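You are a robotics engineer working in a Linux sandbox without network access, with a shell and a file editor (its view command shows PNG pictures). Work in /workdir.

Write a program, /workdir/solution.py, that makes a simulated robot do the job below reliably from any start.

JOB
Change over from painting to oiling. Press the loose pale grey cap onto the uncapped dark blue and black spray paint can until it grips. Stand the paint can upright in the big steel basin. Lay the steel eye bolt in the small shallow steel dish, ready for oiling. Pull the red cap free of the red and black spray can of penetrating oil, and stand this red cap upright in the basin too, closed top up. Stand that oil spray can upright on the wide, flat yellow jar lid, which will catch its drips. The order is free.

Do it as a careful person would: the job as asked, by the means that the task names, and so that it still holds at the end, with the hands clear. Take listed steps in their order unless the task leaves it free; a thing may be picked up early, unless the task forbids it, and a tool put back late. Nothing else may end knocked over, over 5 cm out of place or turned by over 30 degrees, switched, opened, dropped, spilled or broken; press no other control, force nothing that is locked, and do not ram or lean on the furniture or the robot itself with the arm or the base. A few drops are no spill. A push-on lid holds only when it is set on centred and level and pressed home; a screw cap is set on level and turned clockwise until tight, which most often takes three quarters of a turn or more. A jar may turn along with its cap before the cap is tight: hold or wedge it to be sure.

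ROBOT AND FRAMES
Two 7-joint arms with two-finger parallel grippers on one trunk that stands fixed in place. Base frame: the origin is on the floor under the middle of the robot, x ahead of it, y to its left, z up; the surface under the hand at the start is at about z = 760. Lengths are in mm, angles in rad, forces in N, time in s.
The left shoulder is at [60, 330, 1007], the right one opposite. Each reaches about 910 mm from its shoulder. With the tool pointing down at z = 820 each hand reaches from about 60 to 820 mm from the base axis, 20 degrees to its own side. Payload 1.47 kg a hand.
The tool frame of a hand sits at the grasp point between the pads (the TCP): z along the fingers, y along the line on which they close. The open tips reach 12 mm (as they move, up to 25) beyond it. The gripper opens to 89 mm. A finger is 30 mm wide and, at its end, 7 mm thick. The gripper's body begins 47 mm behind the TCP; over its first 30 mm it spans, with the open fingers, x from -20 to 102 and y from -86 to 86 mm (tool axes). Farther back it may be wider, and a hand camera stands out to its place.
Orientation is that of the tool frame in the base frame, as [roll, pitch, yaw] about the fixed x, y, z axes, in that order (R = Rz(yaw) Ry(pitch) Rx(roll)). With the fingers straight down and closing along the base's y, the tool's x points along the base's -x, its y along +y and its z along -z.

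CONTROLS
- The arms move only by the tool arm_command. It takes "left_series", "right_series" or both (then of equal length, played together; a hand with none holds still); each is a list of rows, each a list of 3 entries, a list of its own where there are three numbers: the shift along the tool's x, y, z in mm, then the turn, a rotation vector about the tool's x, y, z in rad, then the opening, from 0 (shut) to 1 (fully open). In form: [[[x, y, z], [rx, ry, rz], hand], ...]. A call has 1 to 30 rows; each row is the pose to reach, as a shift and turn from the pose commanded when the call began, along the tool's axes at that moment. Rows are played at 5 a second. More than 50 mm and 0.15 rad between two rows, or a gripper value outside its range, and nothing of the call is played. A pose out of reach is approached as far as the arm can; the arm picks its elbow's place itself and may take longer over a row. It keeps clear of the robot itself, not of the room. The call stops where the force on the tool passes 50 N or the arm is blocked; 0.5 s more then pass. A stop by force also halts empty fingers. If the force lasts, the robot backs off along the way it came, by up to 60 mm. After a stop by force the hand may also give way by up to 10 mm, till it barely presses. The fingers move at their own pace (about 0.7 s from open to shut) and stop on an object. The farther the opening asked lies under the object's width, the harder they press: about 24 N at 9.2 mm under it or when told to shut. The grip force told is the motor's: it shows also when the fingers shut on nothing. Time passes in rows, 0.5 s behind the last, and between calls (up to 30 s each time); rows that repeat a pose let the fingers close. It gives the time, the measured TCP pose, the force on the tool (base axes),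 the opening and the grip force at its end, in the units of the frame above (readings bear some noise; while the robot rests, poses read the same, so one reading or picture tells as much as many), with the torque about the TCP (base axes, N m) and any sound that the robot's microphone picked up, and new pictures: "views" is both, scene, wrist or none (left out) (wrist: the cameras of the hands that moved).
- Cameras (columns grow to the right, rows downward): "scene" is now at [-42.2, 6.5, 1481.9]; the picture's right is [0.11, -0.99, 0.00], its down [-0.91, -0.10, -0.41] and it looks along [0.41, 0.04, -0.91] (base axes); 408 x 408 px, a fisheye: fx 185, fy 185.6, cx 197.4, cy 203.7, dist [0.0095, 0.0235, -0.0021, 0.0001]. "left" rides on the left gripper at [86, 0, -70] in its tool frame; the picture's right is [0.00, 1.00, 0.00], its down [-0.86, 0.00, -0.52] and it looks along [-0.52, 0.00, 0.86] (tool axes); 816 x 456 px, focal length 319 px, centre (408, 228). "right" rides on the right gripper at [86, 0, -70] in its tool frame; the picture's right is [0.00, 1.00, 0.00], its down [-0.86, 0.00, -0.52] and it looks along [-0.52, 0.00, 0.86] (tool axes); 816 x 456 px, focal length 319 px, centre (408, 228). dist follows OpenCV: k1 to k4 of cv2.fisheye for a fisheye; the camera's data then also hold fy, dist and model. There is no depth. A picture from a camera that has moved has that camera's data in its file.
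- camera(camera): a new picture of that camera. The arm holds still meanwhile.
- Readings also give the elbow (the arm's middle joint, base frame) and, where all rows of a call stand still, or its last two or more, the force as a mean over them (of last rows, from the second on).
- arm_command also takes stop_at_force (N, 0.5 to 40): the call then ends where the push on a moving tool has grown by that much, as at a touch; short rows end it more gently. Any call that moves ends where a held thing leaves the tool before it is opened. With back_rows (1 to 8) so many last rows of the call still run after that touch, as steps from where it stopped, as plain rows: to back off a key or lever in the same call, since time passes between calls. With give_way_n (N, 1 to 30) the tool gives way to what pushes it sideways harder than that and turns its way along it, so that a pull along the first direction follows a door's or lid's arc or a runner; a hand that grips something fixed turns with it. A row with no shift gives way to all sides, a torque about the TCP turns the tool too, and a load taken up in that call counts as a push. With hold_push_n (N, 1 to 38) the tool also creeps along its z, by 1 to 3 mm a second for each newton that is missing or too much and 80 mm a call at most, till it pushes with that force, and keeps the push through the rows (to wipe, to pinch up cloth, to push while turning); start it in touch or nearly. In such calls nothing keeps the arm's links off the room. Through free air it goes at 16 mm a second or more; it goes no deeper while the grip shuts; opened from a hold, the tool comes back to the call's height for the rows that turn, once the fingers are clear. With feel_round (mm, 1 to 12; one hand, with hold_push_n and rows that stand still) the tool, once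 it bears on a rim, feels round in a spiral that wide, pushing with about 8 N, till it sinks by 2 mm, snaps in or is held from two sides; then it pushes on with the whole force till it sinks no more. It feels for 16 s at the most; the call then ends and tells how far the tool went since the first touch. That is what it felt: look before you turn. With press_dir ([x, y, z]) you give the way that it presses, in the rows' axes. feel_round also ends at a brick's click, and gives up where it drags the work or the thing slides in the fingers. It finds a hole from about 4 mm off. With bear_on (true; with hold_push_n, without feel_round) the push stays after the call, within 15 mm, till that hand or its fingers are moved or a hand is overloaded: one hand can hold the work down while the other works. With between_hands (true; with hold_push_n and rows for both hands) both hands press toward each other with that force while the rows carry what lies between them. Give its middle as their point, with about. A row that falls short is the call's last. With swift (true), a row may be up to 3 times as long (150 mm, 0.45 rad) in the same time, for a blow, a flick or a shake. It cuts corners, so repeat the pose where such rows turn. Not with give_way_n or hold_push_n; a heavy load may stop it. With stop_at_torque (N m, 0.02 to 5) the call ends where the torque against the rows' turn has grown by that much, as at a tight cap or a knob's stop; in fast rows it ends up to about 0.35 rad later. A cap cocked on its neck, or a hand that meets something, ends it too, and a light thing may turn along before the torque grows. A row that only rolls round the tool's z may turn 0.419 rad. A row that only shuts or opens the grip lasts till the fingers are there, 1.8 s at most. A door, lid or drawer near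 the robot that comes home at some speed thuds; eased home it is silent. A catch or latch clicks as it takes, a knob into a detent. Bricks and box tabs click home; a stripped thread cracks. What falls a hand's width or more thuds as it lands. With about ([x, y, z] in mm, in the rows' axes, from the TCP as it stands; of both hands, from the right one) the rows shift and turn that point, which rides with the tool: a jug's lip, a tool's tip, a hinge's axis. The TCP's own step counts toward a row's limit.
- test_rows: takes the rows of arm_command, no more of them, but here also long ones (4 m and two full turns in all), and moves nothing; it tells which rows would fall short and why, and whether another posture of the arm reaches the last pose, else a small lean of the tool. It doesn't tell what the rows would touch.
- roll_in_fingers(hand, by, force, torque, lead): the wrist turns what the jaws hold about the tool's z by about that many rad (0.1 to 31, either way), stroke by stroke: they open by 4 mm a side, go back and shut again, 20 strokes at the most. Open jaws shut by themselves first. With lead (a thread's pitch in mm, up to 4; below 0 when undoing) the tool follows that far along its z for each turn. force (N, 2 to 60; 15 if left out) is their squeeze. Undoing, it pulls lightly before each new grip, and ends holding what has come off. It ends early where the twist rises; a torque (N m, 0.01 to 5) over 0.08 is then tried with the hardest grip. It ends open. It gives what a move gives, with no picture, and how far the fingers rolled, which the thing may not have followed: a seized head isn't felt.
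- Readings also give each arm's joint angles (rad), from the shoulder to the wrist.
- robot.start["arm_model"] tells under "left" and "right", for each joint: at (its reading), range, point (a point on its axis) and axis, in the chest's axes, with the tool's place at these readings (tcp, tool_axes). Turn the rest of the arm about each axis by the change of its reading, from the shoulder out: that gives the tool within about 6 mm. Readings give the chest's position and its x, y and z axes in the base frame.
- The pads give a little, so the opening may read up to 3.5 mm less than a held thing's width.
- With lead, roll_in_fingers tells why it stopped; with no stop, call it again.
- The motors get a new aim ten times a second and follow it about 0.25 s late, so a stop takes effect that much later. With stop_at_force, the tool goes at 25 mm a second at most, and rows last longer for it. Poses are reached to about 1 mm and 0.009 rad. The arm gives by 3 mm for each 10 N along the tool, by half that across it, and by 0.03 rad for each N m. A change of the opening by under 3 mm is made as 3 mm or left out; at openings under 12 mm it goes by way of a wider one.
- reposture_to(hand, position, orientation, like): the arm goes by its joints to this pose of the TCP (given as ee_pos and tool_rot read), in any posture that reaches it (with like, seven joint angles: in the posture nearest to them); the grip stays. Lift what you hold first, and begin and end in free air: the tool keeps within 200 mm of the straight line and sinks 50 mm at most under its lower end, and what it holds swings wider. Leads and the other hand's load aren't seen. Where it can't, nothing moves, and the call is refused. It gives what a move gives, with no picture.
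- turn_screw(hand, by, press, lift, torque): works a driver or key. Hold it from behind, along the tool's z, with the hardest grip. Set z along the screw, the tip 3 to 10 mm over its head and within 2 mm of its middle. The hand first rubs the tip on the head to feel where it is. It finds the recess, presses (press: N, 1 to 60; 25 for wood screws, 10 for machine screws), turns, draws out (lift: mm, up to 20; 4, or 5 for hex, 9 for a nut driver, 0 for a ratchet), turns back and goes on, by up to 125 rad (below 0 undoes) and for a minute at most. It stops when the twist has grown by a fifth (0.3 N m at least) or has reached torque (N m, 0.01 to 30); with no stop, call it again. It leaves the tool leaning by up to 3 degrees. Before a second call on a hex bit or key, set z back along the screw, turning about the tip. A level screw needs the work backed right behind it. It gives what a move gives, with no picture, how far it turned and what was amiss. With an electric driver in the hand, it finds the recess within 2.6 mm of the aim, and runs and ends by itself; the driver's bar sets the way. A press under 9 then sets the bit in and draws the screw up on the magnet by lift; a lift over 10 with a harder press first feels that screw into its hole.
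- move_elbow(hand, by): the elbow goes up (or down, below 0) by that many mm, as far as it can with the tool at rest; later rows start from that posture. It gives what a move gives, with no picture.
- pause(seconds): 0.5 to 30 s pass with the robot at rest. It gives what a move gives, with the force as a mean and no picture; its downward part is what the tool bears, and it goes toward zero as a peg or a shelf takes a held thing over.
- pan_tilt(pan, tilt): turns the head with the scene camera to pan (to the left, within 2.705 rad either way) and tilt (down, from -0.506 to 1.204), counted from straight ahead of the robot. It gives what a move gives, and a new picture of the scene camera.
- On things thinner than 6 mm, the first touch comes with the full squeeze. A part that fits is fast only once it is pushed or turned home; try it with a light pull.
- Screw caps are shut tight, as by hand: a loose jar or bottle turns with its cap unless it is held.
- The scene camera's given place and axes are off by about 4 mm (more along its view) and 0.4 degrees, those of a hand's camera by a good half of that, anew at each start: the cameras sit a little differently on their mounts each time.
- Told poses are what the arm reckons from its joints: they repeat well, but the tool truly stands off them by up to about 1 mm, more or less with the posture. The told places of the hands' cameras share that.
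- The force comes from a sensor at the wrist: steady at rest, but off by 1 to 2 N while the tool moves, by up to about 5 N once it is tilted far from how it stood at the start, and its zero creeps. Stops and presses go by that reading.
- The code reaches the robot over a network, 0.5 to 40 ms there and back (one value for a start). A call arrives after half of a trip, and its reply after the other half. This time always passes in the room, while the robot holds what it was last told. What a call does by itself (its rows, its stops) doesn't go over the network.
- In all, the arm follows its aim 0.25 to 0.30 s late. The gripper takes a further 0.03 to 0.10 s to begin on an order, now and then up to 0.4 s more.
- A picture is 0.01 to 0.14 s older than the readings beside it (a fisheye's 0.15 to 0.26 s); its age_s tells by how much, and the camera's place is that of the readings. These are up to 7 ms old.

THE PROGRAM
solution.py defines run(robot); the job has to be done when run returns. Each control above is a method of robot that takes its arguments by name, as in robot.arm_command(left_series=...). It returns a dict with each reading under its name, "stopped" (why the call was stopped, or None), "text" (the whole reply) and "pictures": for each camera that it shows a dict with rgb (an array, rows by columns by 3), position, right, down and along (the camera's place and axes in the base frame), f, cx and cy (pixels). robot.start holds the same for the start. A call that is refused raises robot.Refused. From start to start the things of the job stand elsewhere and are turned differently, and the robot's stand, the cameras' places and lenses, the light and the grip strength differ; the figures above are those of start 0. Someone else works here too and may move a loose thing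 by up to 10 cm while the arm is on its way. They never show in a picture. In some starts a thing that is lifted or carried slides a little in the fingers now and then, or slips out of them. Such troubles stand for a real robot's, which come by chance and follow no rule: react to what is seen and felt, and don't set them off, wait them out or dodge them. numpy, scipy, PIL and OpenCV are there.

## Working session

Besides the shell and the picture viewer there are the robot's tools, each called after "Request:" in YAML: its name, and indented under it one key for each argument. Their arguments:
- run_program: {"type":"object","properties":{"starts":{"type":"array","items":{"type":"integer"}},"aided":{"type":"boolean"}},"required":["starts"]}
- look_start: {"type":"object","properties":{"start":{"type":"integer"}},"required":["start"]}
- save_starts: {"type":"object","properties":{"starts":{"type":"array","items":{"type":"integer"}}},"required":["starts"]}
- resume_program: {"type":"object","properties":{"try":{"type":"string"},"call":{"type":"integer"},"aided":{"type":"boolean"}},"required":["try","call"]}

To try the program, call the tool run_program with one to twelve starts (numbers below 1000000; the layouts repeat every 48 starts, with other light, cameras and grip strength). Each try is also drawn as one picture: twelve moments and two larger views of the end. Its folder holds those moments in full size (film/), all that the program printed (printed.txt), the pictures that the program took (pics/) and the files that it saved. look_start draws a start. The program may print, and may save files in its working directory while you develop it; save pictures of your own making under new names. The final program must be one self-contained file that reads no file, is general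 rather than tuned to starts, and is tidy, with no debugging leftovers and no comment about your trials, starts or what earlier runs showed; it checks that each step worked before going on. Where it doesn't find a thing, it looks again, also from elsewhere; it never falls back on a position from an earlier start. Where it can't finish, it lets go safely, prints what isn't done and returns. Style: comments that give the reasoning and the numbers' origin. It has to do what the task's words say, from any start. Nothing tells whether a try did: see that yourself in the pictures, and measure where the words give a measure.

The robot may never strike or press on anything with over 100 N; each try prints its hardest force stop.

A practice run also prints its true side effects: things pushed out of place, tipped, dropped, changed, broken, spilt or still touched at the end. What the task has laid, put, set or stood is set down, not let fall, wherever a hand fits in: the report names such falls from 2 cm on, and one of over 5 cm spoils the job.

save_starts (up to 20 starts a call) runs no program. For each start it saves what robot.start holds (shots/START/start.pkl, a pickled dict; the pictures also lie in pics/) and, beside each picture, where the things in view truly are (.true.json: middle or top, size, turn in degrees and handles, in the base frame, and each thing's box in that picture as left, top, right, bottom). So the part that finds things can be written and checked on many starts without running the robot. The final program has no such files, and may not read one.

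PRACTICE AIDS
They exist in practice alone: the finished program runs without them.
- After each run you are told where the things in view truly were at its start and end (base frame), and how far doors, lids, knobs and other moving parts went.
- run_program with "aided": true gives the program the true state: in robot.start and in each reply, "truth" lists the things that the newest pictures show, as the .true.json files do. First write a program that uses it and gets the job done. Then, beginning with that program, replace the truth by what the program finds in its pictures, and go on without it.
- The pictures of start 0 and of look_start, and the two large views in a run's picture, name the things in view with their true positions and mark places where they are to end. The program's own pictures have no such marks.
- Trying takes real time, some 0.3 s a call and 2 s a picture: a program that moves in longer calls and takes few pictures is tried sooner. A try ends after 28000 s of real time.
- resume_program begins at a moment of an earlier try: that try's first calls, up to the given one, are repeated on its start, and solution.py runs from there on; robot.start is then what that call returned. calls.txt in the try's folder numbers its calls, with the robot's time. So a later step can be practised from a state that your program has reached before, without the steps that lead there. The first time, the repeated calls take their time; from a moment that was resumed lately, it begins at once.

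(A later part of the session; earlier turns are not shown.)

```bash
cd /workdir; cat src/4_plan.py
```

```text
# ---------------------------------------------------------------------------
# Planning: grasps, places to set down, and ways between them.  Room and reach
# decide what may be done; the weights in the costs only rank what remains.
# ---------------------------------------------------------------------------

HEADINGS = np.arange(-180, 180, 15) * DEG
LEANS = np.array([20, 10, 30, 0, 40, 50, -20]) * DEG  # best first: 20 gives view and reach
STAND_OFF = 95.0  # from this far back the camera has the thing in the middle of its picture
CLOSE_BY = 60.0  # from this far back the tips are still clear of a can's nozzle
LEAST_ROOM = 5.0  # twice the error of a place seen from close by
GOOD_ROOM = 25.0
TIGHT_ROOM = 12.0  # a load passes things this closely only where GOOD_ROOM would mean going over them
MIDDLE = 540, 30  # both hands reach here with ease, and the left one also from the side
MOST_ACROSS = 270.0  # any farther over the middle and a hand would near the parked one
ROOM_COST = 0.08  # per mm under GOOD_ROOM, against 1 for each radian of wrist turn

# A place for a load: its base, an extra cost, and the bearing of its axis where that matters.
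Spot = namedtuple("Spot", "base cost bearing", defaults=(0.0, None))
# A way to take a thing: grasp(thing) gives the pose for the thing as it was last seen.
Pick = namedtuple("Pick", "cost arm grasp")
NO_PICK = Pick(np.inf, None, None)


def grasp_opening(thing):
    """The bolt is taken with narrow jaws, as the tips then no longer advance while shutting."""
    return 26.0 if thing.kind == "eye bolt" else FULL_OPENING


def by_its_ends(load):
    return abs(load.axis[1]) > 0.7


def held_width(load):
    if by_its_ends(load):
        return load.shape.length
    return 2 * (BOLT_RADIUS if load.kind == "eye bolt" else load.shape.radius)


def release_opening(load):
    """Seven to spare on each side; wider jaws would come near a vessel's wall."""
    return held_width(load) + 14


def grip_point(thing):
    upside_down = thing.toppled and not thing.lying
    return thing.at(thing.shape.length - thing.shape.grip if upside_down else thing.shape.grip)


def grasps(thing):
    """Groups of grasp poses, the best group first; in a group the thing sits alike in the hand."""
    place = grip_point(thing)
    if not thing.lying:
        return [np.array([[*place, 0, lean, heading] for heading in HEADINGS]) for lean in LEANS]
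    if thing.toppled:  # held at its middle, it stays level
        groups = [np.array([[*thing.middle, 0, lean * DEG, bearing(thing.axis * sense)]])
                  for lean in (0, 12, -12) for sense in (1, -1)]
        if thing.kind in CAP_OF.values():
            # A cap that has rolled against something can only be taken by its ends.  Set off
            # from the axis like this, a pad of 30 by 37 bears on the rim from corner to corner.
            ends = np.array([[*thing.middle, 0, lean * DEG, bearing(thing.axis) + turn * DEG]
                             for lean in (15, 30, 45) for turn in (90, -90)])
            groups += list(shifted(ends, rotation(ends) @ [-17.7, 0, -19])[:, None])
        return groups
    # A small lean only serves to reach a far bolt; the tips must still get under its middle.
    groups = []
    for lean in 0, 12, -12, 24, -24:
        for heading in bearing(thing.axis), bearing(-thing.axis):
            pose = np.array([0, 0, 0, 0, lean * DEG, heading])
            tips = placed(hand_points(grasp_opening(thing)), pose)
            pose[:3] = place - tip_reach(0) * rotation(pose)[:, 2]
            pose[2] = place[2] - BOLT_RADIUS + 1 - tips[:, 2].min()
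            groups.append(pose[None])
    return groups


def unwound(arm, poses):
    """The poses with headings within half a turn of outward, as the wrist can take them."""
    poses = np.array(poses)
    outward = arm.chain.outward(poses)
    poses[..., 5] = outward + wrap(poses[..., 5] - outward)
    return poses


def room(arm, poses, points, things, wrist_up=False, wrist_play=0):
    """The clearance of hand and wrist at each pose; below zero where it cannot be taken."""
    flat = poses.reshape(-1, 6)
    joints, reached = arm.chain.solve(flat, wrist_up)
    hand, wrist = placed(points, flat), arm.chain.wrist_points(joints)
    lowest = np.where(points[:, 2] > -40, BENCH - 3, BENCH + 15)  # only the fingers may come near the bench
    reached &= (hand[..., 2] > lowest).all(1) & (wrist[..., 2].min(1) > BENCH + 30)
    reached &= apart(wrist, arm.chain.shoulder * [1, -1, 1]).min(1) > 170  # the robot keeps off its other arm
    for pose in arm.unreached:
        reached &= (apart(flat, pose) > 60) | (abs(wrap(flat[:, 3:] - pose[3:])).max(1) > 12 * DEG)
    least = np.minimum(clearance(hand, things), clearance(wrist, things) - wrist_play)
    return np.where(reached, least, -1).reshape(poses.shape[:-1])


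def price(arm, poses, rooms):
    """The cost of each pose: for a turned wrist, for little room, and for crossing to the other side."""
    twist = abs(poses[:, 5] - arm.chain.outward(poses))
    across = np.maximum(0, -arm.sign * poses[:, 1])
    cost = twist + ROOM_COST * np.maximum(0, GOOD_ROOM - rooms) + (across / 150) ** 2
    return np.where((rooms >= LEAST_ROOM) & (across < MOST_ACROSS), cost, np.inf)


def raised(arm, pose):
    """A pose over this one at which the hand clears everything, drawn in as far as reach needs."""
    hanging = pose[2] - placed(arm.points(), pose)[:, 2].min()
    high = shifted(pose, UP * max(0, TRAVEL_HEIGHT - 25 + hanging - pose[2]))
    tries = shifted(np.tile(high, (12, 1)), np.arange(12)[:, None] * -20 * level(arm.chain.outward(pose)))
    return tries[np.argmax(arm.chain.solve(tries)[1])]


def grasp_rooms(arm, poses, opening, things):
    """The clearance at the grasps, on the way in along the fingers, and above that.

    As long as it still looks, the hand is wide open.
    """
    near = np.stack([poses, backed(poses, CLOSE_BY / 2)], 1)
    far = np.stack([backed(poses, CLOSE_BY), backed(poses, STAND_OFF)], 1)
    wide = hand_points(FULL_OPENING)
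    return np.min([room(arm, near, hand_points(opening), things).min(1), room(arm, far, wide, things).min(1),
                   clearance(placed(wide, shifted(far[:, 1], 60 * UP)), things)], 0)


def carry_lift(load, points, things, margin):
    """How far the points must rise for the load to be carried there.

    Things get 8 more than the bench, so a load that has slid nearly on to the bench still clears them.
    """
    return lift_needed(points, things, margin, spare=8) + load.shape.carry


def best_placement(arm, load, spots, things, near):
    """The pose that sets the load on one of the spots at least cost from the near pose, and that cost."""
    # Whether it stands or lies, the load is set down as it was taken up.
    lean = near[4] if by_its_ends(load) else math.atan2(load.axis[0], -load.axis[2])
    lean -= round((lean - near[4]) / (90 * DEG)) * 90 * DEG
    poses, extra = [], []
    for spot in spots:
        headings = np.r_[near[5], HEADINGS]
        if spot.bearing is not None:
            headings = [near[5] + spot.bearing - bearing(load.out_of_tool(near).axis)]
        for heading in headings:
            pose = np.array([0, 0, 0, 0, lean, heading])
            poses.append(shifted(pose, spot.base - load.out_of_tool(pose).base))
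            extra.append(spot.cost)
    poses = unwound(arm, np.reshape(poses, (-1, 6)))
    if not len(poses):
        return None, np.inf
    points = hand_points(release_opening(load))
    body = placed(load.points(), poses)
    over = shifted(poses, np.maximum(0, carry_lift(load, body, things, TIGHT_ROOM))[:, None] * UP)
    way = np.stack([poses, over, backed(poses, STAND_OFF)], 1)
    rooms = room(arm, way, points, things).min(1)
    # What the load stands on is not in its way, so only things reaching above its foot count.
    body[..., 2] = np.maximum(body[..., 2], body[..., 2].min(1, keepdims=True) + 12)
    fits = clearance(body, [thing for thing in things if CAP_OF.get(thing.kind) != load.kind])
    costs = price(arm, poses, np.minimum(rooms, np.where(fits > 8, 1e3, fits))) + extra
    costs += 0.6 * abs(poses[:, 5] - near[5]) + apart(poses, near) / 150
    return poses[np.argmin(costs)], costs.min()


def best_pick(arms, thing, spots, things):
    """The best grasp from which the same hand can also set the thing on one of the spots."""
    best = NO_PICK
    for group, candidates in enumerate(grasps(thing)):
        if best.cost < 1 + 0.3 * group:
            break
        for arm in arms:
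            poses = unwound(arm, candidates)
            costs = price(arm, poses, grasp_rooms(arm, poses, grasp_opening(thing), things))
            costs[arm.chain.solve(poses)[0][:, 5] < Chain.LEAST_PITCH] = np.inf
            index = np.argmin(costs)
            cost = costs[index] + 0.3 * group + apart(thing.foot, arm.chain.shoulder) / 1000
            if cost < best.cost:
                load = thing.into_tool(poses[index])
                cost += best_placement(arm, load, spots, things, poses[index])[1]
            if cost < best.cost:
                best = Pick(cost, arm, lambda seen, group=group, index=index: grasps(seen)[group][index])
    return best


def tipping_grasps(thing):
    """Grasps from which the hand can roll a toppled thing a quarter turn, the way its fingers point.

    One that lies then stands on its foot; one that is upside down then lies.
    """
    ways = [bearing(-thing.axis)] if thing.lying else HEADINGS[::2]
    return np.array([[*grip_point(thing), 0, sense * lean * DEG, way + (sense < 0) * np.pi]
                     for lean in (45, 55, 35, 65, 25) for sense in (1, -1) for way in ways])


def tipping_path(thing, grasp, count):
    """The poses of that quarter turn.  It is made about the leading edge, which bears a can's weight."""
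    sense = np.sign(grasp[4])
    way = sense * level(grasp[5])
    edge = thing.base + way * (thing.shape.length / 2 if thing.lying else thing.shape.radius)
    turns = np.linspace(0, 90 * DEG, count)
    poses = np.tile(grasp, (count, 1))
    poses[:, :3] = edge + Rotation.from_rotvec(turns[:, None] * np.cross(UP, way)).apply(grasp[:3] - edge)
    poses[:, 2] += 8 * (turns / turns[-1]) ** 2  # it ends just clear of the bench, to be set down by feel
    poses[:, 4] -= sense * turns
    return poses


def best_tipping(arms, thing, things, inland):
    """The best grasp for a quarter turn of a toppled thing where it is."""
    best = NO_PICK
    for arm in arms:
        poses = unwound(arm, tipping_grasps(thing))
        paths = np.array([tipping_path(thing, pose, 6) for pose in poses])
        bodies = np.array([placed(thing.into_tool(path[0]).points(), path) for path in paths])
        way = np.concatenate([paths, backed(paths[:, -1:], STAND_OFF)], 1)
        # In so wide a swing the arm may pick a posture with the wrist well off the one reckoned here.
        rooms = np.min([grasp_rooms(arm, poses, FULL_OPENING, things), clearance(bodies, things).min(1),
                        room(arm, way, hand_points(FULL_OPENING), things, wrist_play=45).min(1),
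                        inland(bodies[:, -1]).min(1) + 20], 0)
        # Leaning backward, the camera is low and sees the thing poorly on the way in.
        costs = price(arm, poses, rooms) + abs(abs(poses[:, 4]) - 45 * DEG) + 2 * np.maximum(0, -poses[:, 4])
        if costs.min() < best.cost:
            best = Pick(costs.min(), arm, lambda seen, index=np.argmin(costs): tipping_grasps(seen)[index])
    return best


def raking_poses(bolt):
    """Poses at which the shut fingers have their lowest edge in the bolt's eye, just under its middle."""
    poses = np.array([[0, 0, 0, 0, lean * DEG, heading] for lean in (45, 55, 35) for heading in HEADINGS])
    return shifted(poses, bolt.foot - UP - placed(box([-15], [0], [tip_reach(0)]), poses)[:, 0])


def best_raking(arms, bolt, things, inland):
    """The hand's pose and the stroke that draw the bolt to where it has most room and is in easy reach."""
    strokes = np.vstack([length * level(HEADINGS[::2]) for length in (40, 80)])
    spaces = clearance(bolt.points() + np.linspace(0, strokes, 5)[:, :, None], things)
    ends = bolt.middle + strokes
    gains = np.minimum(spaces[-1], 100) - apart(ends, MIDDLE) / 4
    free = spaces[1:].min(0) > np.minimum(spaces[0], LEAST_ROOM)
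    free &= inland(ends) > min(0, inland(bolt.middle) - 30)  # not far beyond where the bench is known
    for stroke in strokes[free][np.argsort(-gains[free])]:
        best = NO_PICK
        for arm in arms:
            poses = unwound(arm, raking_poses(bolt))
            rooms = np.min([grasp_rooms(arm, shifted(poses, part * stroke), 0, things) for part in (0, 0.5, 1)], 0)
            # Drawn backward, the slanting fingers hold the eye down as they pull.
            costs = price(arm, poses, rooms) + level(poses[:, 5]) @ unit(stroke) + abs(poses[:, 4] - 45 * DEG)
            if costs.min() < best.cost:
                best = Pick(costs.min(), arm, lambda seen, index=np.argmin(costs): raking_poses(seen)[index])
        if best.arm:
            return best, stroke
    return NO_PICK, None


def carry_path(arm, end, things, inland):
    """A way for the load to the end's place that stays as low as it can.

    A low load does little harm should it slip, so a way round a tall thing is
    preferred to one over it.  The way ends above the end, or at it if that is high enough.
    """
    start, points = arm.pose, arm.points()
    aside = np.cross(UP, level(bearing(end[:3] - start[:3])))
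    vias = [start + (end - start) / 2]
    if apart(start, end) > 60:
        vias += [shifted(start + (end - start) * part, aside * swerve)
                 for swerve in (70, -70, 140, -140, 220, -220) for part in (0.25, 0.5, 0.75)]
    ways = []
    for via in vias[:1] + [via for via in vias[1:] if inland(via) > 20]:
        poses = np.vstack([start, between([start, via, end], 15)])
        along = np.r_[0, np.cumsum(apart(poses[1:], poses[:-1]))]
        cloud = placed(points, poses)
        lowest = poses[:, 2] + carry_lift(arm.load, cloud, [], 0)
        # Rise in good time: flat for a step either side of an obstacle, then down at two in one.
        fall = 2 * np.maximum(0, abs(along[:, None] - along) - 16)
        for margin, penalty in (GOOD_ROOM, 0), (TIGHT_ROOM, 200):
            need = poses[:, 2] + carry_lift(arm.load, cloud, things, margin)
            need[-1] = max(need[-1], end[2])
            heights = (need - fall).max(1)
            cost = along[-1] + np.trapezoid(heights - lowest, along) / 25 + penalty
            ways.append((cost, np.c_[poses[:, :2], heights, poses[:, 3:]]))
    for _, poses in sorted(ways, key=lambda way: way[0]):
        # In passing the elbow may open a little more, and where the load hangs now it is clear already.
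        if arm.chain.solve(poses, slack=15)[1][2:].all():
            return poses
    raise Trouble(f"no way to carry the {arm.load.kind}")


SideHold = namedtuple("SideHold", "cost hold pull")
HOLD_HEIGHT = 85.0  # the pads lie on the can's body, well under the other hand's tips
HOLD_LEAN = 78 * DEG  # any steeper and the holding hand's camera would hang over the cap
PULL = 50.0  # the cap's rim, 130 up the can, must rise over the nozzle at 162


def hold_pose(can, heading):
    """The TCP stops 4 short of the axis, which keeps the palm well off the can."""
    return backed([*can.at(HOLD_HEIGHT), 0, HOLD_LEAN, heading], 4)


def plan_uncapping(left, right, can, things):
    """Poses at which the left hand holds the can from the side and the right pulls its cap."""
    holds = np.array([hold_pose(can, heading) for heading in np.arange(-105, -44, 10) * DEG])
    off = backed(holds, STAND_OFF + 25)
    high = off.copy()
    high[:, 2] = left.home[2]
    way = np.stack([holds, off, (off + high) / 2, high], 1)
    hold_rooms = room(left, way, hand_points(FULL_OPENING), things, wrist_up=True).min(1)
    best = SideHold(np.inf, None, None)
    for hold, hold_room in zip(holds, hold_rooms):
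        if hold_room < GOOD_ROOM:
            continue
        # Facing the holding hand, the pulling hand has its fingers to either side of it.
        pulls = unwound(right, [[*can.at(can.shape.grip), 0, lean * DEG, hold[5] + np.pi + turn * DEG]
                                for lean in (10, 20, 30) for turn in (-40, -20, 0)])
        holder = cKDTree(placed(hand_points(FULL_OPENING), hold))
        rooms = np.minimum(grasp_rooms(right, pulls, FULL_OPENING, things),
                           room(right, shifted(pulls, PULL * UP), hand_points(FULL_OPENING), things))
        hands_apart = holder.query(placed(hand_points(FULL_OPENING), pulls))[0].min(1)
        costs = price(right, pulls, np.where(hands_apart > GOOD_ROOM, rooms, -1))
        costs += abs(hold[5] + 75 * DEG) + abs(wrap(pulls[:, 5] - hold[5] - np.pi)) * 1.5
        best = min(best, SideHold(costs.min(), hold, pulls[np.argmin(costs)]), key=lambda plan: plan.cost)
    return best if best.hold is not None else None
```

```bash
cd /workdir; cat src/5_job.py
```

```text
# ---------------------------------------------------------------------------
# The job
# ---------------------------------------------------------------------------

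SEAT = 147.5  # height of the grey cap's rim on the paint can
BASIN_SPREAD = 39.0  # cap and can stand this far off the middle: 12 apart, 5 inside the flat of the floor
# How far off the middle a thing counts as in place.  A can or cap has 52 of play
# in the basin and 23 on the lid; a bolt within 45 lies inside the dish's wall at 65.
IN_BASIN, ON_LID, IN_DISH = 56.0, 18.0, 45.0
LEAST_WEIGHT = 1.4  # N; the cans weigh 2.8 and 3.9, a cap next to nothing
TOUCH = 4.0  # N; the force reads up to 2 N off while the hand moves
# For a hand on its own side: x, y, height over the bench and lean.  From the first
# the two cameras see all that is in reach; the others look behind things.
VIEWPOINTS = (500, 220, 380, 35), (380, 60, 330, 20), (650, 80, 330, 30), (470, 450, 330, 25)
ELBOW_ROOM = 200.0  # a can farther than this from a thing is not in the way of a hand that takes it
TRIES = 8  # of one part of the job before it is given up
ROUNDS = 60  # the job takes 6 or 7 when nothing goes wrong

# A part of the job.  ready: what it needs is known and stands.  waits: it is better done later.
Part = namedtuple("Part", "words done ready action waits", defaults=(False,))


class Job:
    def __init__(self, robot):
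        readings = dict(robot.start)
        self.left, self.right = self.arms = [Arm(robot, side, readings) for side in ("left", "right")]
        self.scene = Scene(self.arms)
        self.things = self.scene.things
        self.cap_grips = False
        self.misses = 0  # how often a thing was not where the hand came for it
        self.unplaced = set()  # wherever these fell, they are yet to be set down by hand

    # -- moving about and looking ------------------------------------------

    def others(self, *names):
        return [thing for name, thing in self.things.items() if name not in names]

    def travel(self, arm, pose):
        """Takes an empty hand up over everything, across, and down to the pose."""
        self.park(self.right if arm is self.left else self.left)
        if arm.bent_back:
            self.park(arm)  # this sets its posture right
        arm.move(raised(arm, arm.pose), raised(arm, pose), pose)

    def park(self, arm):
        if not arm.parked:
            arm.opening = FULL_OPENING
            high = raised(arm, arm.pose)
            arm.move(high, raised(arm, np.r_[high[:2], arm.home[2:5], high[5]]))
            arm.reposture(arm.home)
            arm.parked = True

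    def look(self, arm, need=None):
        """Takes a picture; the plan is void if a thing has moved or the needed one is not seen."""
        before = dict(self.things)
        self.scene.look(arm)
        if need and need not in self.scene.seen:
            self.scene.lost.add(need)
            self.misses += 1
            raise Trouble(f"the {need} is not where it was")
        for name, new in self.things.items():
            if new.kind != before[name].kind or np.linalg.norm(new.foot - before[name].foot) > 20:
                raise Changed(f"the {name} has moved")

    def survey(self, views=()):
        """Looks over the bench with each hand, and from more places as long as something is missing."""
        views = list(views)
        # A look-alike that has misled the search would do so again from the same place.
        first = max(0, self.misses - 1) if self.scene.missing() else 0
        for index, (x, y, height, lean) in enumerate(np.roll(VIEWPOINTS, -first, 0)):
            if index and not self.scene.missing():
                break
            for arm in self.arms:
                self.travel(arm, np.array([x, arm.sign * y, BENCH + height, 0, lean * DEG, 0]))
                views.append(self.scene.look(arm))
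            self.scene.search(views)

    # -- taking, carrying and setting down ---------------------------------

    def inland(self, points):
        """How far inside the area that the job's things span; there the bench is sure to be bare."""
        sides = ConvexHull(self.scene.ground).equations
        return -(points[..., :2] @ sides[:, :2].T + sides[:, 2]).max(-1)

    def free_spots(self, name):
        """Bare places for a thing, the best first."""
        grid = box(np.arange(250, 800, 30), np.arange(-300, 400, 30), [BENCH])  # what is in easy reach
        outside = np.all([apart(grid, thing.middle) > thing.shape.radius for thing in self.others(name)], 0)
        grid = grid[outside & (self.inland(grid) > 45)]
        space = clearance(grid[:, None], self.others(name)) - SHAPES[name].radius
        costs = apart(grid, MIDDLE) / 100 + ROOM_COST * np.maximum(0, 50 - space)
        return [Spot(grid[i], costs[i]) for i in np.argsort(costs) if space[i] > GOOD_ROOM]

    def approach(self, name, pick, opening=FULL_OPENING):
        """Brings the hand to the thing with that opening, correcting its aim by looks from ever closer."""
        def aim():
            return unwound(arm, pick.grasp(self.things[name]))

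        arm = pick.arm
        if arm is None:
            raise OutOfReach(name)
        arm.opening = FULL_OPENING
        off = backed(aim(), STAND_OFF)
        high = raised(arm, off)
        self.travel(arm, high)
        if high[2] - off[2] > 50:  # see that nothing has come into the way before going down
            self.look(arm)
        for distance in STAND_OFF, CLOSE_BY:
            arm.move(backed(aim(), distance))
            self.look(arm, need=name)
        grasp = aim()
        if grasp_rooms(arm, grasp[None], opening, self.others(name))[0] < LEAST_ROOM / 2:
            raise Trouble(f"there is no room for the hand at the {name}")
        arm.opening = opening
        arm.move(backed(grasp, CLOSE_BY - 8), within=1.2)
        if name == "eye bolt":  # the bench itself gives the height
            if not arm.feel(shifted(grasp, 8 * UP), TOUCH, 5.0):
                arm.feel(shifted(grasp, -5 * UP), TOUCH / 2)
            arrived = arm.pose[2] < grasp[2] + 2.5
            arm.move(shifted(arm.pose, 1.0 * UP))
        else:
            arrived = not arm.feel(grasp, TOUCH, 5.0)
        if not arrived:
            arm.move(backed(grasp, STAND_OFF))
            raise Trouble(f"the fingers met something on their way round the {name}")
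        if name != "eye bolt":  # shutting on a can that was moved meanwhile could knock it over
            try:
                self.look(arm, need=name)
            except Trouble:
                arm.move(backed(grasp, STAND_OFF))
                raise

    def grip(self, name, pick):
        """Gets hold of a thing.  Returns the arm."""
        self.approach(name, pick, grasp_opening(self.things[name]))
        arm, thing = pick.arm, self.things[name]
        width = held_width(thing.into_tool(arm.pose))
        arm.tare = arm.read("contact_force")[2]
        arm.set_opening(width - FULL_SQUEEZE)
        if not arm.grips or arm.gap > width + 3:
            self.release(arm, grasp_opening(thing))
            self.scene.lost.add(name)
            raise Trouble(f"the fingers missed the {name}")
        arm.load = self.things.pop(name).into_tool(arm.measured())
        arm.load.foot[1] -= arm.load.middle[1]  # the fingers have centred it
        return arm

    def take(self, name, goal):
        """Picks the thing up with a grasp that also suits the goal.  Returns the arm."""
        arm = self.grip(name, best_pick(self.arms, self.things[name], goal(), self.others(name)))
        self.unplaced.discard(name)
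        arm.move(shifted(arm.pose, arm.load.shape.carry * UP))
        self.weigh(arm)
        return arm

    def carry(self, arm, path):
        """Moves with a load.  A can that slid down on to something would be dragged till
        it tips, so it goes slowly and a change in its weight stops the move."""
        if name_of(arm.load.kind) not in CAP_OF:
            return arm.move(*path)
        arm.play(between([arm.pose, *path], CARRY_STEP), stop_at_force=TOUCH / 2)
        self.weigh(arm)

    def weigh(self, arm):
        """Checks that a can still hangs in the fingers."""
        name = name_of(arm.load.kind)
        if name not in CAP_OF or arm.weight > LEAST_WEIGHT:
            return
        # Either it has slid down on to something, or only its cap is left in the fingers.
        can, high = arm.load.out_of_tool(arm.pose), arm.pose
        foot = np.r_[can.foot[:2], BENCH]
        if "pop" not in arm.heard and arm.feel(shifted(high, -10 * UP), TOUCH):
            can.foot[2] += lift_needed(can.points(), self.others(), LEAST_ROOM)
            if can.foot[2] > BENCH + 1:  # left on a rim or an edge it would topple, so it goes on as it hangs
                arm.load = can.into_tool(high)
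                return arm.move(shifted(high, can.shape.carry * UP))
            self.scene.put(Thing(can.kind, foot))
            self.release(arm, FULL_OPENING)
            raise Dropped(can.kind, arm)
        arm.move(high)
        if can.kind != name and arm.weight < LEAST_WEIGHT:
            self.leave_can(name, arm, foot)
            self.cap_grips &= name != "paint can"
            raise Trouble(f"the {CAP_OF[name]} came off by itself")

    def leave_can(self, name, arm, foot):
        """Notes that the hand holds only the cap, and that its can stands bare."""
        can, cap = arm.load, CAP_OF[name]
        self.scene.put(Thing(name, foot))
        arm.load = Thing(cap, can.at(can.shape.length - SHAPES[cap].length), can.axis)

    def bring(self, arm, goal, target=None, short=0.0):
        """Carries the load to just over its goal, looking on the way.  Returns the final pose.

        With short, the hand stops that far before the goal, where its load does not hide it.
        """
        for _ in range(12):
            end, cost = best_placement(arm, arm.load, goal(), self.others(), arm.pose)
            if not np.isfinite(cost):
                raise OutOfReach(name_of(arm.load.kind))
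            stop = shifted(end, -short * level(end[5]))
            stop[2] += max(0, carry_lift(arm.load, placed(arm.points(), end), self.others(), TIGHT_ROOM))
            if apart(arm.pose, stop) < 15 and abs(arm.pose[3:] - stop[3:]).max() < 0.15 \
                    and (target is None or target in self.scene.seen):
                return end
            path = carry_path(arm, stop, self.others(), self.inland)
            leg = np.cumsum(apart(path[1:], path[:-1])) < 200  # look again after this much way
            self.carry(arm, path[np.r_[True, leg]])
            self.scene.look(arm)
            if target in self.scene.lost:
                raise Trouble(f"the {target} is not where it was")
        raise Trouble(f"the place for the {arm.load.kind} could not be made out")

    def lower(self, arm, end, slide=MOST_SLIDE):
        """Goes over the end pose and down; tells whether the load came to bear there, allowing for a slide."""
        arm.move(np.r_[end[:2], arm.pose[2], end[3:]], within=1.0)
        arm.feel(shifted(end, 10 * UP), TOUCH, 5.0)
        return arm.feel(shifted(end, -12 * UP), TOUCH / 2) and arm.pose[2] - end[2] < slide

    def release(self, arm, opening):
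        arm.load = None
        arm.set_opening(opening)
        arm.move(backed(arm.pose, STAND_OFF))

    def let_go(self, arm, end):
        """Leaves the load where the end pose has it, and sees that it stays there."""
        name = self.scene.put(arm.load.out_of_tool(end).settled())
        self.release(arm, release_opening(arm.load))
        self.look(arm, need=name)

    def set_down(self, arm, goal, target=None):
        """Carries the load to its goal and lets go once it is seen and felt to stand there."""
        for _ in range(3):
            end = self.bring(arm, goal, target)
            over = np.r_[end[:2], arm.pose[2], end[3:]]
            before = self.things.get(target)
            bears = self.lower(arm, end)
            self.scene.look(arm)
            stayed = not target or (target not in self.scene.lost and apart(self.things[target].foot, before.foot) < 10)
            if bears and stayed:
                return self.let_go(arm, end)
            arm.move(over)
        raise Trouble(f"the {arm.load.kind} did not come to rest as it should")

    def transfer(self, name, goal, target=None):
        self.set_down(self.take(name, goal), goal, target)

    def bring_nearer(self, name):
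        """Moves a thing to the middle of the bench, where both hands can get at it."""
        spots = [spot for spot in self.free_spots(name) if apart(spot.base, self.things[name].foot) > 50]
        self.transfer(name, lambda: spots[:8])

    def clear_way_to(self, name):
        """Moves the nearest standing can away from a thing that no hand can get at."""
        known = self.scene.known()
        cans = [can for can in CAP_OF if can != name and {can, name} <= set(known) and not known[can].toppled
                and apart(known[can].foot, known[name].middle) < ELBOW_ROOM]
        if not cans:
            raise OutOfReach(name)
        can = min(cans, key=lambda can: apart(known[can].foot, known[name].middle))
        spots = sorted(self.free_spots(can), key=lambda spot: -apart(spot.base, known[name].middle))
        self.transfer(can, lambda: [Spot(spot.base, rank / 3) for rank, spot in enumerate(spots[:48:4])])

    def make_room_for_tipping(self, name):
        """Lays a toppled thing at the place, and in the direction, in which it is most easily rolled."""
        thing, others = self.things[name], self.others(name)
        goals = []
        for spot in self.free_spots(name)[:20:2]:
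            for way in HEADINGS[::3] if thing.lying else [None]:
                moved = Thing(thing.kind, thing.foot, thing.axis if way is None else level(way))
                moved.foot += spot.base - moved.base
                cost = best_tipping(self.arms, moved, others, self.inland).cost
                goals += [Spot(spot.base, cost + spot.cost / 2, way)] if np.isfinite(cost) else []
        self.transfer(name, lambda: goals)

    def set_upright(self, name):
        """Rolls a toppled thing a quarter turn toward upright."""
        pick = best_tipping(self.arms, self.things[name], self.others(name), self.inland)
        if pick.arm is None:
            return self.make_room_for_tipping(name)
        arm = self.grip(name, pick)
        path = tipping_path(arm.load.out_of_tool(arm.measured()), arm.pose, 30)
        end = shifted(path[-1], -8 * UP)
        # As the hand tilts its force reads up to 5 N off, and a can's weight of 4 N comes on to it.
        if arm.play(path, stop_at_force=12) or not self.lower(arm, end):
            raise Trouble(f"the {name} did not roll as it should")
        self.let_go(arm, end)

    # -- the parts of the job ----------------------------------------------

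    def basin_spots(self, name):
        basin = self.things["basin"]
        floor = basin.at(basin.shape.floor)
        # Each takes the side away from the other, which leaves that one room and the shorter way in.
        rival = self.things.get("paint can" if name == "red cap" else "red cap", basin)
        # The hand has most room when it faces straight in or out, so the sides match its headings.
        away = HEADINGS[np.argmax(level(HEADINGS) @ (floor - rival.foot))]
        return [Spot(floor + BASIN_SPREAD * level(away + turn), 1 - math.cos(turn))
                for turn in np.arange(12) * 30 * DEG]

    def uncap_oil_can(self):
        can = self.things["oil can"]
        plan = plan_uncapping(self.left, self.right, can, self.others("oil can"))
        if plan is None:
            return self.make_room_for_uncapping()
        left, right = self.arms
        heading = plan.hold[5]
        off = backed(plan.hold, STAND_OFF + 25)
        high = np.r_[off[:2], left.home[2], off[3:]]
        self.park(right)
        self.park(left)
        left.reposture(high, wrist_up=True)
        try:
            self.look(left)
            for distance in STAND_OFF + 25, CLOSE_BY + 5:
                left.move(backed(hold_pose(self.things["oil can"], heading), distance))
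                self.look(left, need="oil can")
            # From the side 1 N tips the can, too little to feel, so the hand
            # looks on in steps too short to push it over should it be moved.
            hold = hold_pose(self.things["oil can"], heading)
            for distance in 44, 22, 0:
                left.move(backed(hold, distance))
                self.look(left, need="oil can")
            left.set_opening(2 * can.shape.radius - FULL_SQUEEZE)
            if not left.grips:
                raise Trouble("the fingers missed the oil can")
            self.pull_cap(plan.pull)
        finally:
            if abs(left.pose[2] - off[2]) < 40:
                left.set_opening(FULL_OPENING)
            left.move(np.r_[off[:2], max(off[2], left.pose[2]), off[3:]], high)
            left.reposture(left.home)
            left.parked = True
        self.set_down(right, lambda: self.basin_spots("red cap"), "basin")

    def pull_cap(self, pull):
        left, right = self.arms
        off = backed(pull, STAND_OFF)
        right.move(raised(right, off), off)
        try:
            self.look(right)
            can = self.things["oil can"]
            pull[:3] = can.at(can.shape.grip)
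            # The holding fingers have centred the can between them.
            across = rotation(left.pose)[:, 1]
            pull[:3] += across * (across @ (left.measured()[:3] - pull[:3]))
            right.move(backed(pull, CLOSE_BY - 8), within=1.2)
            if right.feel(pull, TOUCH, 5.0):
                raise Trouble("the fingers met something on their way round the red cap")
            right.tare = right.read("contact_force")[2]
            right.set_opening(2 * can.shape.radius - FULL_SQUEEZE)
            # The two arms together give about 2 mm for each newton, so the way must be long.
            stopped = right.play(between([pull, shifted(pull, 0.8 * PULL * UP)], 2.0))
            right.heard.clear()  # this pop is not the grey cap's
            if stopped or abs(right.weight) > 5:  # a free cap pulls with next to nothing
                right.move(pull)
                raise Trouble("the red cap did not come free")
            if not right.grips:
                self.scene.lost.add("oil can")
                raise Trouble("the fingers lost the red cap")
        except Trouble:
            right.set_opening(FULL_OPENING)
            right.move(off)
            raise
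        right.load = self.things["oil can"].into_tool(pull)
        self.leave_can("oil can", right, [*pull[:2], can.foot[2]])
        right.move(shifted(pull, (PULL + 15) * UP))

    def make_room_for_uncapping(self):
        for spot in self.free_spots("oil can"):
            moved = Thing("capped oil can", spot.base)
            if plan_uncapping(self.left, self.right, moved, self.others("oil can")) \
                    and apart(spot.base, self.things["oil can"].foot) > 20:
                return self.transfer("oil can", lambda: [spot])
        raise OutOfReach("oil can")

    def cap_paint_can(self):
        def seat():
            return [Spot(self.things["paint can"].at(SEAT))]

        try:
            arm = self.take("grey cap", seat)
            end = self.bring(arm, seat, "paint can", short=70)
        except OutOfReach:
            self.empty_hands()
            return self.bring_nearer("paint can")
        can = self.things["paint can"]
        over = np.r_[end[:2], arm.pose[2], end[3:]]
        arm.move(over)
        self.scene.look(arm)  # a last check, for the cap's rim must not come down on the nozzle
        if "paint can" in self.scene.lost or apart(self.things["paint can"].foot, can.foot) > 8:
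            raise Changed("the paint can has moved")
        if not self.lower(arm, end, slide=26):  # on the nozzle the rim would stop 31 too high
            arm.move(over)
            raise Trouble("the cap did not go over the paint can's dome")
        # The cap snaps on at about 12 N; pushed much harder, it would slide in the fingers.
        # Stretched out, the arm gives by 1 mm for each newton, so the way must be long.
        arm.heard.clear()
        arm.feel(shifted(arm.pose, -33 * UP), 17, 1.5)
        self.cap_grips = "snap" in arm.heard
        self.scene.put(Thing("capped paint can", can.foot))
        self.release(arm, FULL_OPENING)
        self.look(arm, need="paint can")

    def press_cap_home(self):
        """Presses with the fingertips on a cap that sits on its can but was not heard to snap."""
        can = self.things["paint can"]
        pick = best_pick(self.arms, can, [Spot(can.base)], self.others("paint can"))
        self.approach("paint can", pick)
        arm, can, press = pick.arm, self.things["paint can"], pick.arm.pose
        arm.move(backed(press, STAND_OFF))
        arm.set_opening(25)
        points = placed(hand_points(25), press)
        tips = points[points[:, 2] < points[:, 2].min() + 1].mean(0)
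        press = shifted(press, can.at(can.shape.length) - tips)
        arm.move(shifted(press, 15 * UP), within=1.0)
        pressed = arm.feel(shifted(press, -45 * UP), 24, 3.0)  # twice what the snap takes
        arm.move(shifted(press, 50 * UP))
        if not pressed:
            raise Trouble("the fingertips missed the grey cap")
        self.cap_grips = True  # lifting the can by its cap puts this to the test

    def stand_in_basin(self, name):
        if self.in_basin("paint can"):  # beside the tall can no hand can reach the floor
            return self.bring_nearer("paint can")
        try:
            self.transfer(name, lambda: self.basin_spots(name), "basin")
        except OutOfReach:
            if any(arm.load for arm in self.arms):
                raise
            if self.within("red cap", "basin", BASIN_SPREAD - 8) and name == "paint can":
                return self.stand_in_basin("red cap")  # it stands too near the middle
            self.bring_nearer(name)

    def put_in_middle(self, name, target):
        self.transfer(name, lambda: [Spot(self.things[target].at(SHAPES[target].floor))], target)

    def lay_bolt_in_dish(self):
        try:
            self.put_in_middle("eye bolt", "dish")
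        except OutOfReach:
            if any(arm.load for arm in self.arms):
                raise
            self.rake_bolt()

    def rake_bolt(self):
        """Draws the bolt by its eye out of a place where the fingers cannot get round it."""
        pick, stroke = best_raking(self.arms, self.things["eye bolt"], self.others("eye bolt"), self.inland)
        self.approach("eye bolt", pick, opening=0)
        arm = pick.arm
        arm.feel(shifted(arm.pose, stroke), 2 * TOUCH, 5.0)
        arm.move(shifted(arm.pose, 10 * UP), backed(arm.pose, STAND_OFF))
        arm.set_opening(FULL_OPENING)
        self.scene.put(Thing("eye bolt", self.things["eye bolt"].foot + stroke, -unit(stroke)))
        self.look(arm, need="eye bolt")

    # -- what is done ------------------------------------------------------

    def within(self, name, vessel, distance):
        known = self.scene.known()
        return (name in known and vessel in known and name not in self.unplaced and not known[name].toppled
                and apart(known[name].middle, known[vessel].foot) < distance)

    def in_basin(self, name):
        return self.within(name, "basin", IN_BASIN)

    def parts(self):
        """The parts of the job, in the order in which they are best done."""
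        known = self.scene.known()
        kinds = {thing.kind for thing in known.values() if not thing.toppled}
        capped = "capped paint can" in kinds and self.cap_grips

        def have(*wanted):
            return kinds.issuperset(wanted)

        return [
            *(Part(f"stand the {name} up again", False, True, lambda name=name: self.set_upright(name))
              for name in sorted(known) if known[name].toppled),
            Part("pull the red cap off the oil can", have("oil can"),
                 have("capped oil can", "basin"), self.uncap_oil_can),
            Part("stand the red cap in the basin", self.in_basin("red cap"),
                 have("red cap", "basin"), lambda: self.stand_in_basin("red cap")),
            Part("stand the oil can on the yellow lid",
                 have("oil can") and self.within("oil can", "yellow lid", ON_LID),
                 have("oil can", "yellow lid"), lambda: self.put_in_middle("oil can", "yellow lid")),
            Part("set the grey cap on the paint can", have("capped paint can"),
                 have("grey cap", "paint can"), self.cap_paint_can),
            Part("press the grey cap home", capped, have("capped paint can"), self.press_cap_home),
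            Part("stand the paint can in the basin", self.in_basin("paint can"),
                 capped and have("basin"), lambda: self.stand_in_basin("paint can"),
                 waits=not self.in_basin("red cap")),
            Part("lay the eye bolt in the dish", self.within("eye bolt", "dish", IN_DISH),
                 have("eye bolt", "dish"), self.lay_bolt_in_dish),
        ]

    # -- the whole ---------------------------------------------------------

    def empty_hands(self):
        """Sets down whatever is held: on a free spot, or if that fails where the hand is."""
        for arm in self.arms:
            if arm.load:
                spots = self.free_spots(name_of(arm.load.kind))[:10]
                self.attempt(lambda: self.set_down(arm, lambda: spots))
            if arm.load:
                arm.feel(shifted(arm.pose, (lift_needed(placed(arm.points(), arm.pose)) - 5) * UP), TOUCH)
                self.release(arm, release_opening(arm.load))

    def attempt(self, action):
        """Returns the trouble that the action met, if any."""
        try:
            action()
        except Trouble as trouble:
            print(f"  {trouble}")
            if isinstance(trouble, Dropped):
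                self.unplaced.add(name_of(trouble.kind))
                self.scene.fallen[name_of(trouble.kind)] = trouble.arm.pose[:3]
                self.cap_grips &= trouble.kind != "capped paint can"  # the jolt may have loosened it
                trouble.arm.set_opening(FULL_OPENING)
                trouble.arm.call("pause", seconds=2)  # time for it to come to rest
            return trouble
        return None

    def perform(self, action):
        """Attempts an action and sees to it that the hands are empty afterwards."""
        trouble = self.attempt(action)
        self.attempt(self.empty_hands)
        for arm in self.arms:
            self.cap_grips &= "pop" not in arm.heard
            arm.heard.clear()
        return trouble

    def begin(self):
        views = [self.scene.look(arm) for arm in self.arms]
        for arm in self.arms:
            self.park(arm)
        self.survey(views)

    def work(self):
        """Does the job.  Returns the parts that are not done."""
        tries, put_off = Counter(), Counter()
        surveyed = not self.attempt(self.begin)
        for _ in range(ROUNDS):
            todo = [part for part in self.parts() if part.ready and not part.done and tries[part.words] < TRIES]
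            if not surveyed and (not todo or self.scene.missing() and tries["search"] < TRIES):
                surveyed = not self.attempt(self.survey)
                tries["search"] += bool(self.scene.missing())
                continue
            if not todo:
                break
            # A part that waits goes first only once the others have been put off three times.
            part = min(todo, key=lambda part: put_off[part.words] + 2.5 * part.waits)
            print(f"Next: {part.words}")
            trouble, surveyed = self.perform(part.action), False
            tries[part.words] += 0.5 if isinstance(trouble, (Changed, Dropped)) else 1  # mere bad luck counts half
            if isinstance(trouble, OutOfReach):
                put_off[part.words] += 1  # another part may clear the way; if none has, a can is moved aside
                if put_off[part.words] > 1 and not self.perform(lambda: self.clear_way_to(trouble.name)):
                    self.perform(part.action)
        for arm in self.arms:
            self.attempt(lambda: self.park(arm))
        return [part.words for part in self.parts() if not part.done]


def run(robot):
    undone = Job(robot).work()
    print("Not done: " + "; ".join(undone) if undone else "The job is done.")
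```

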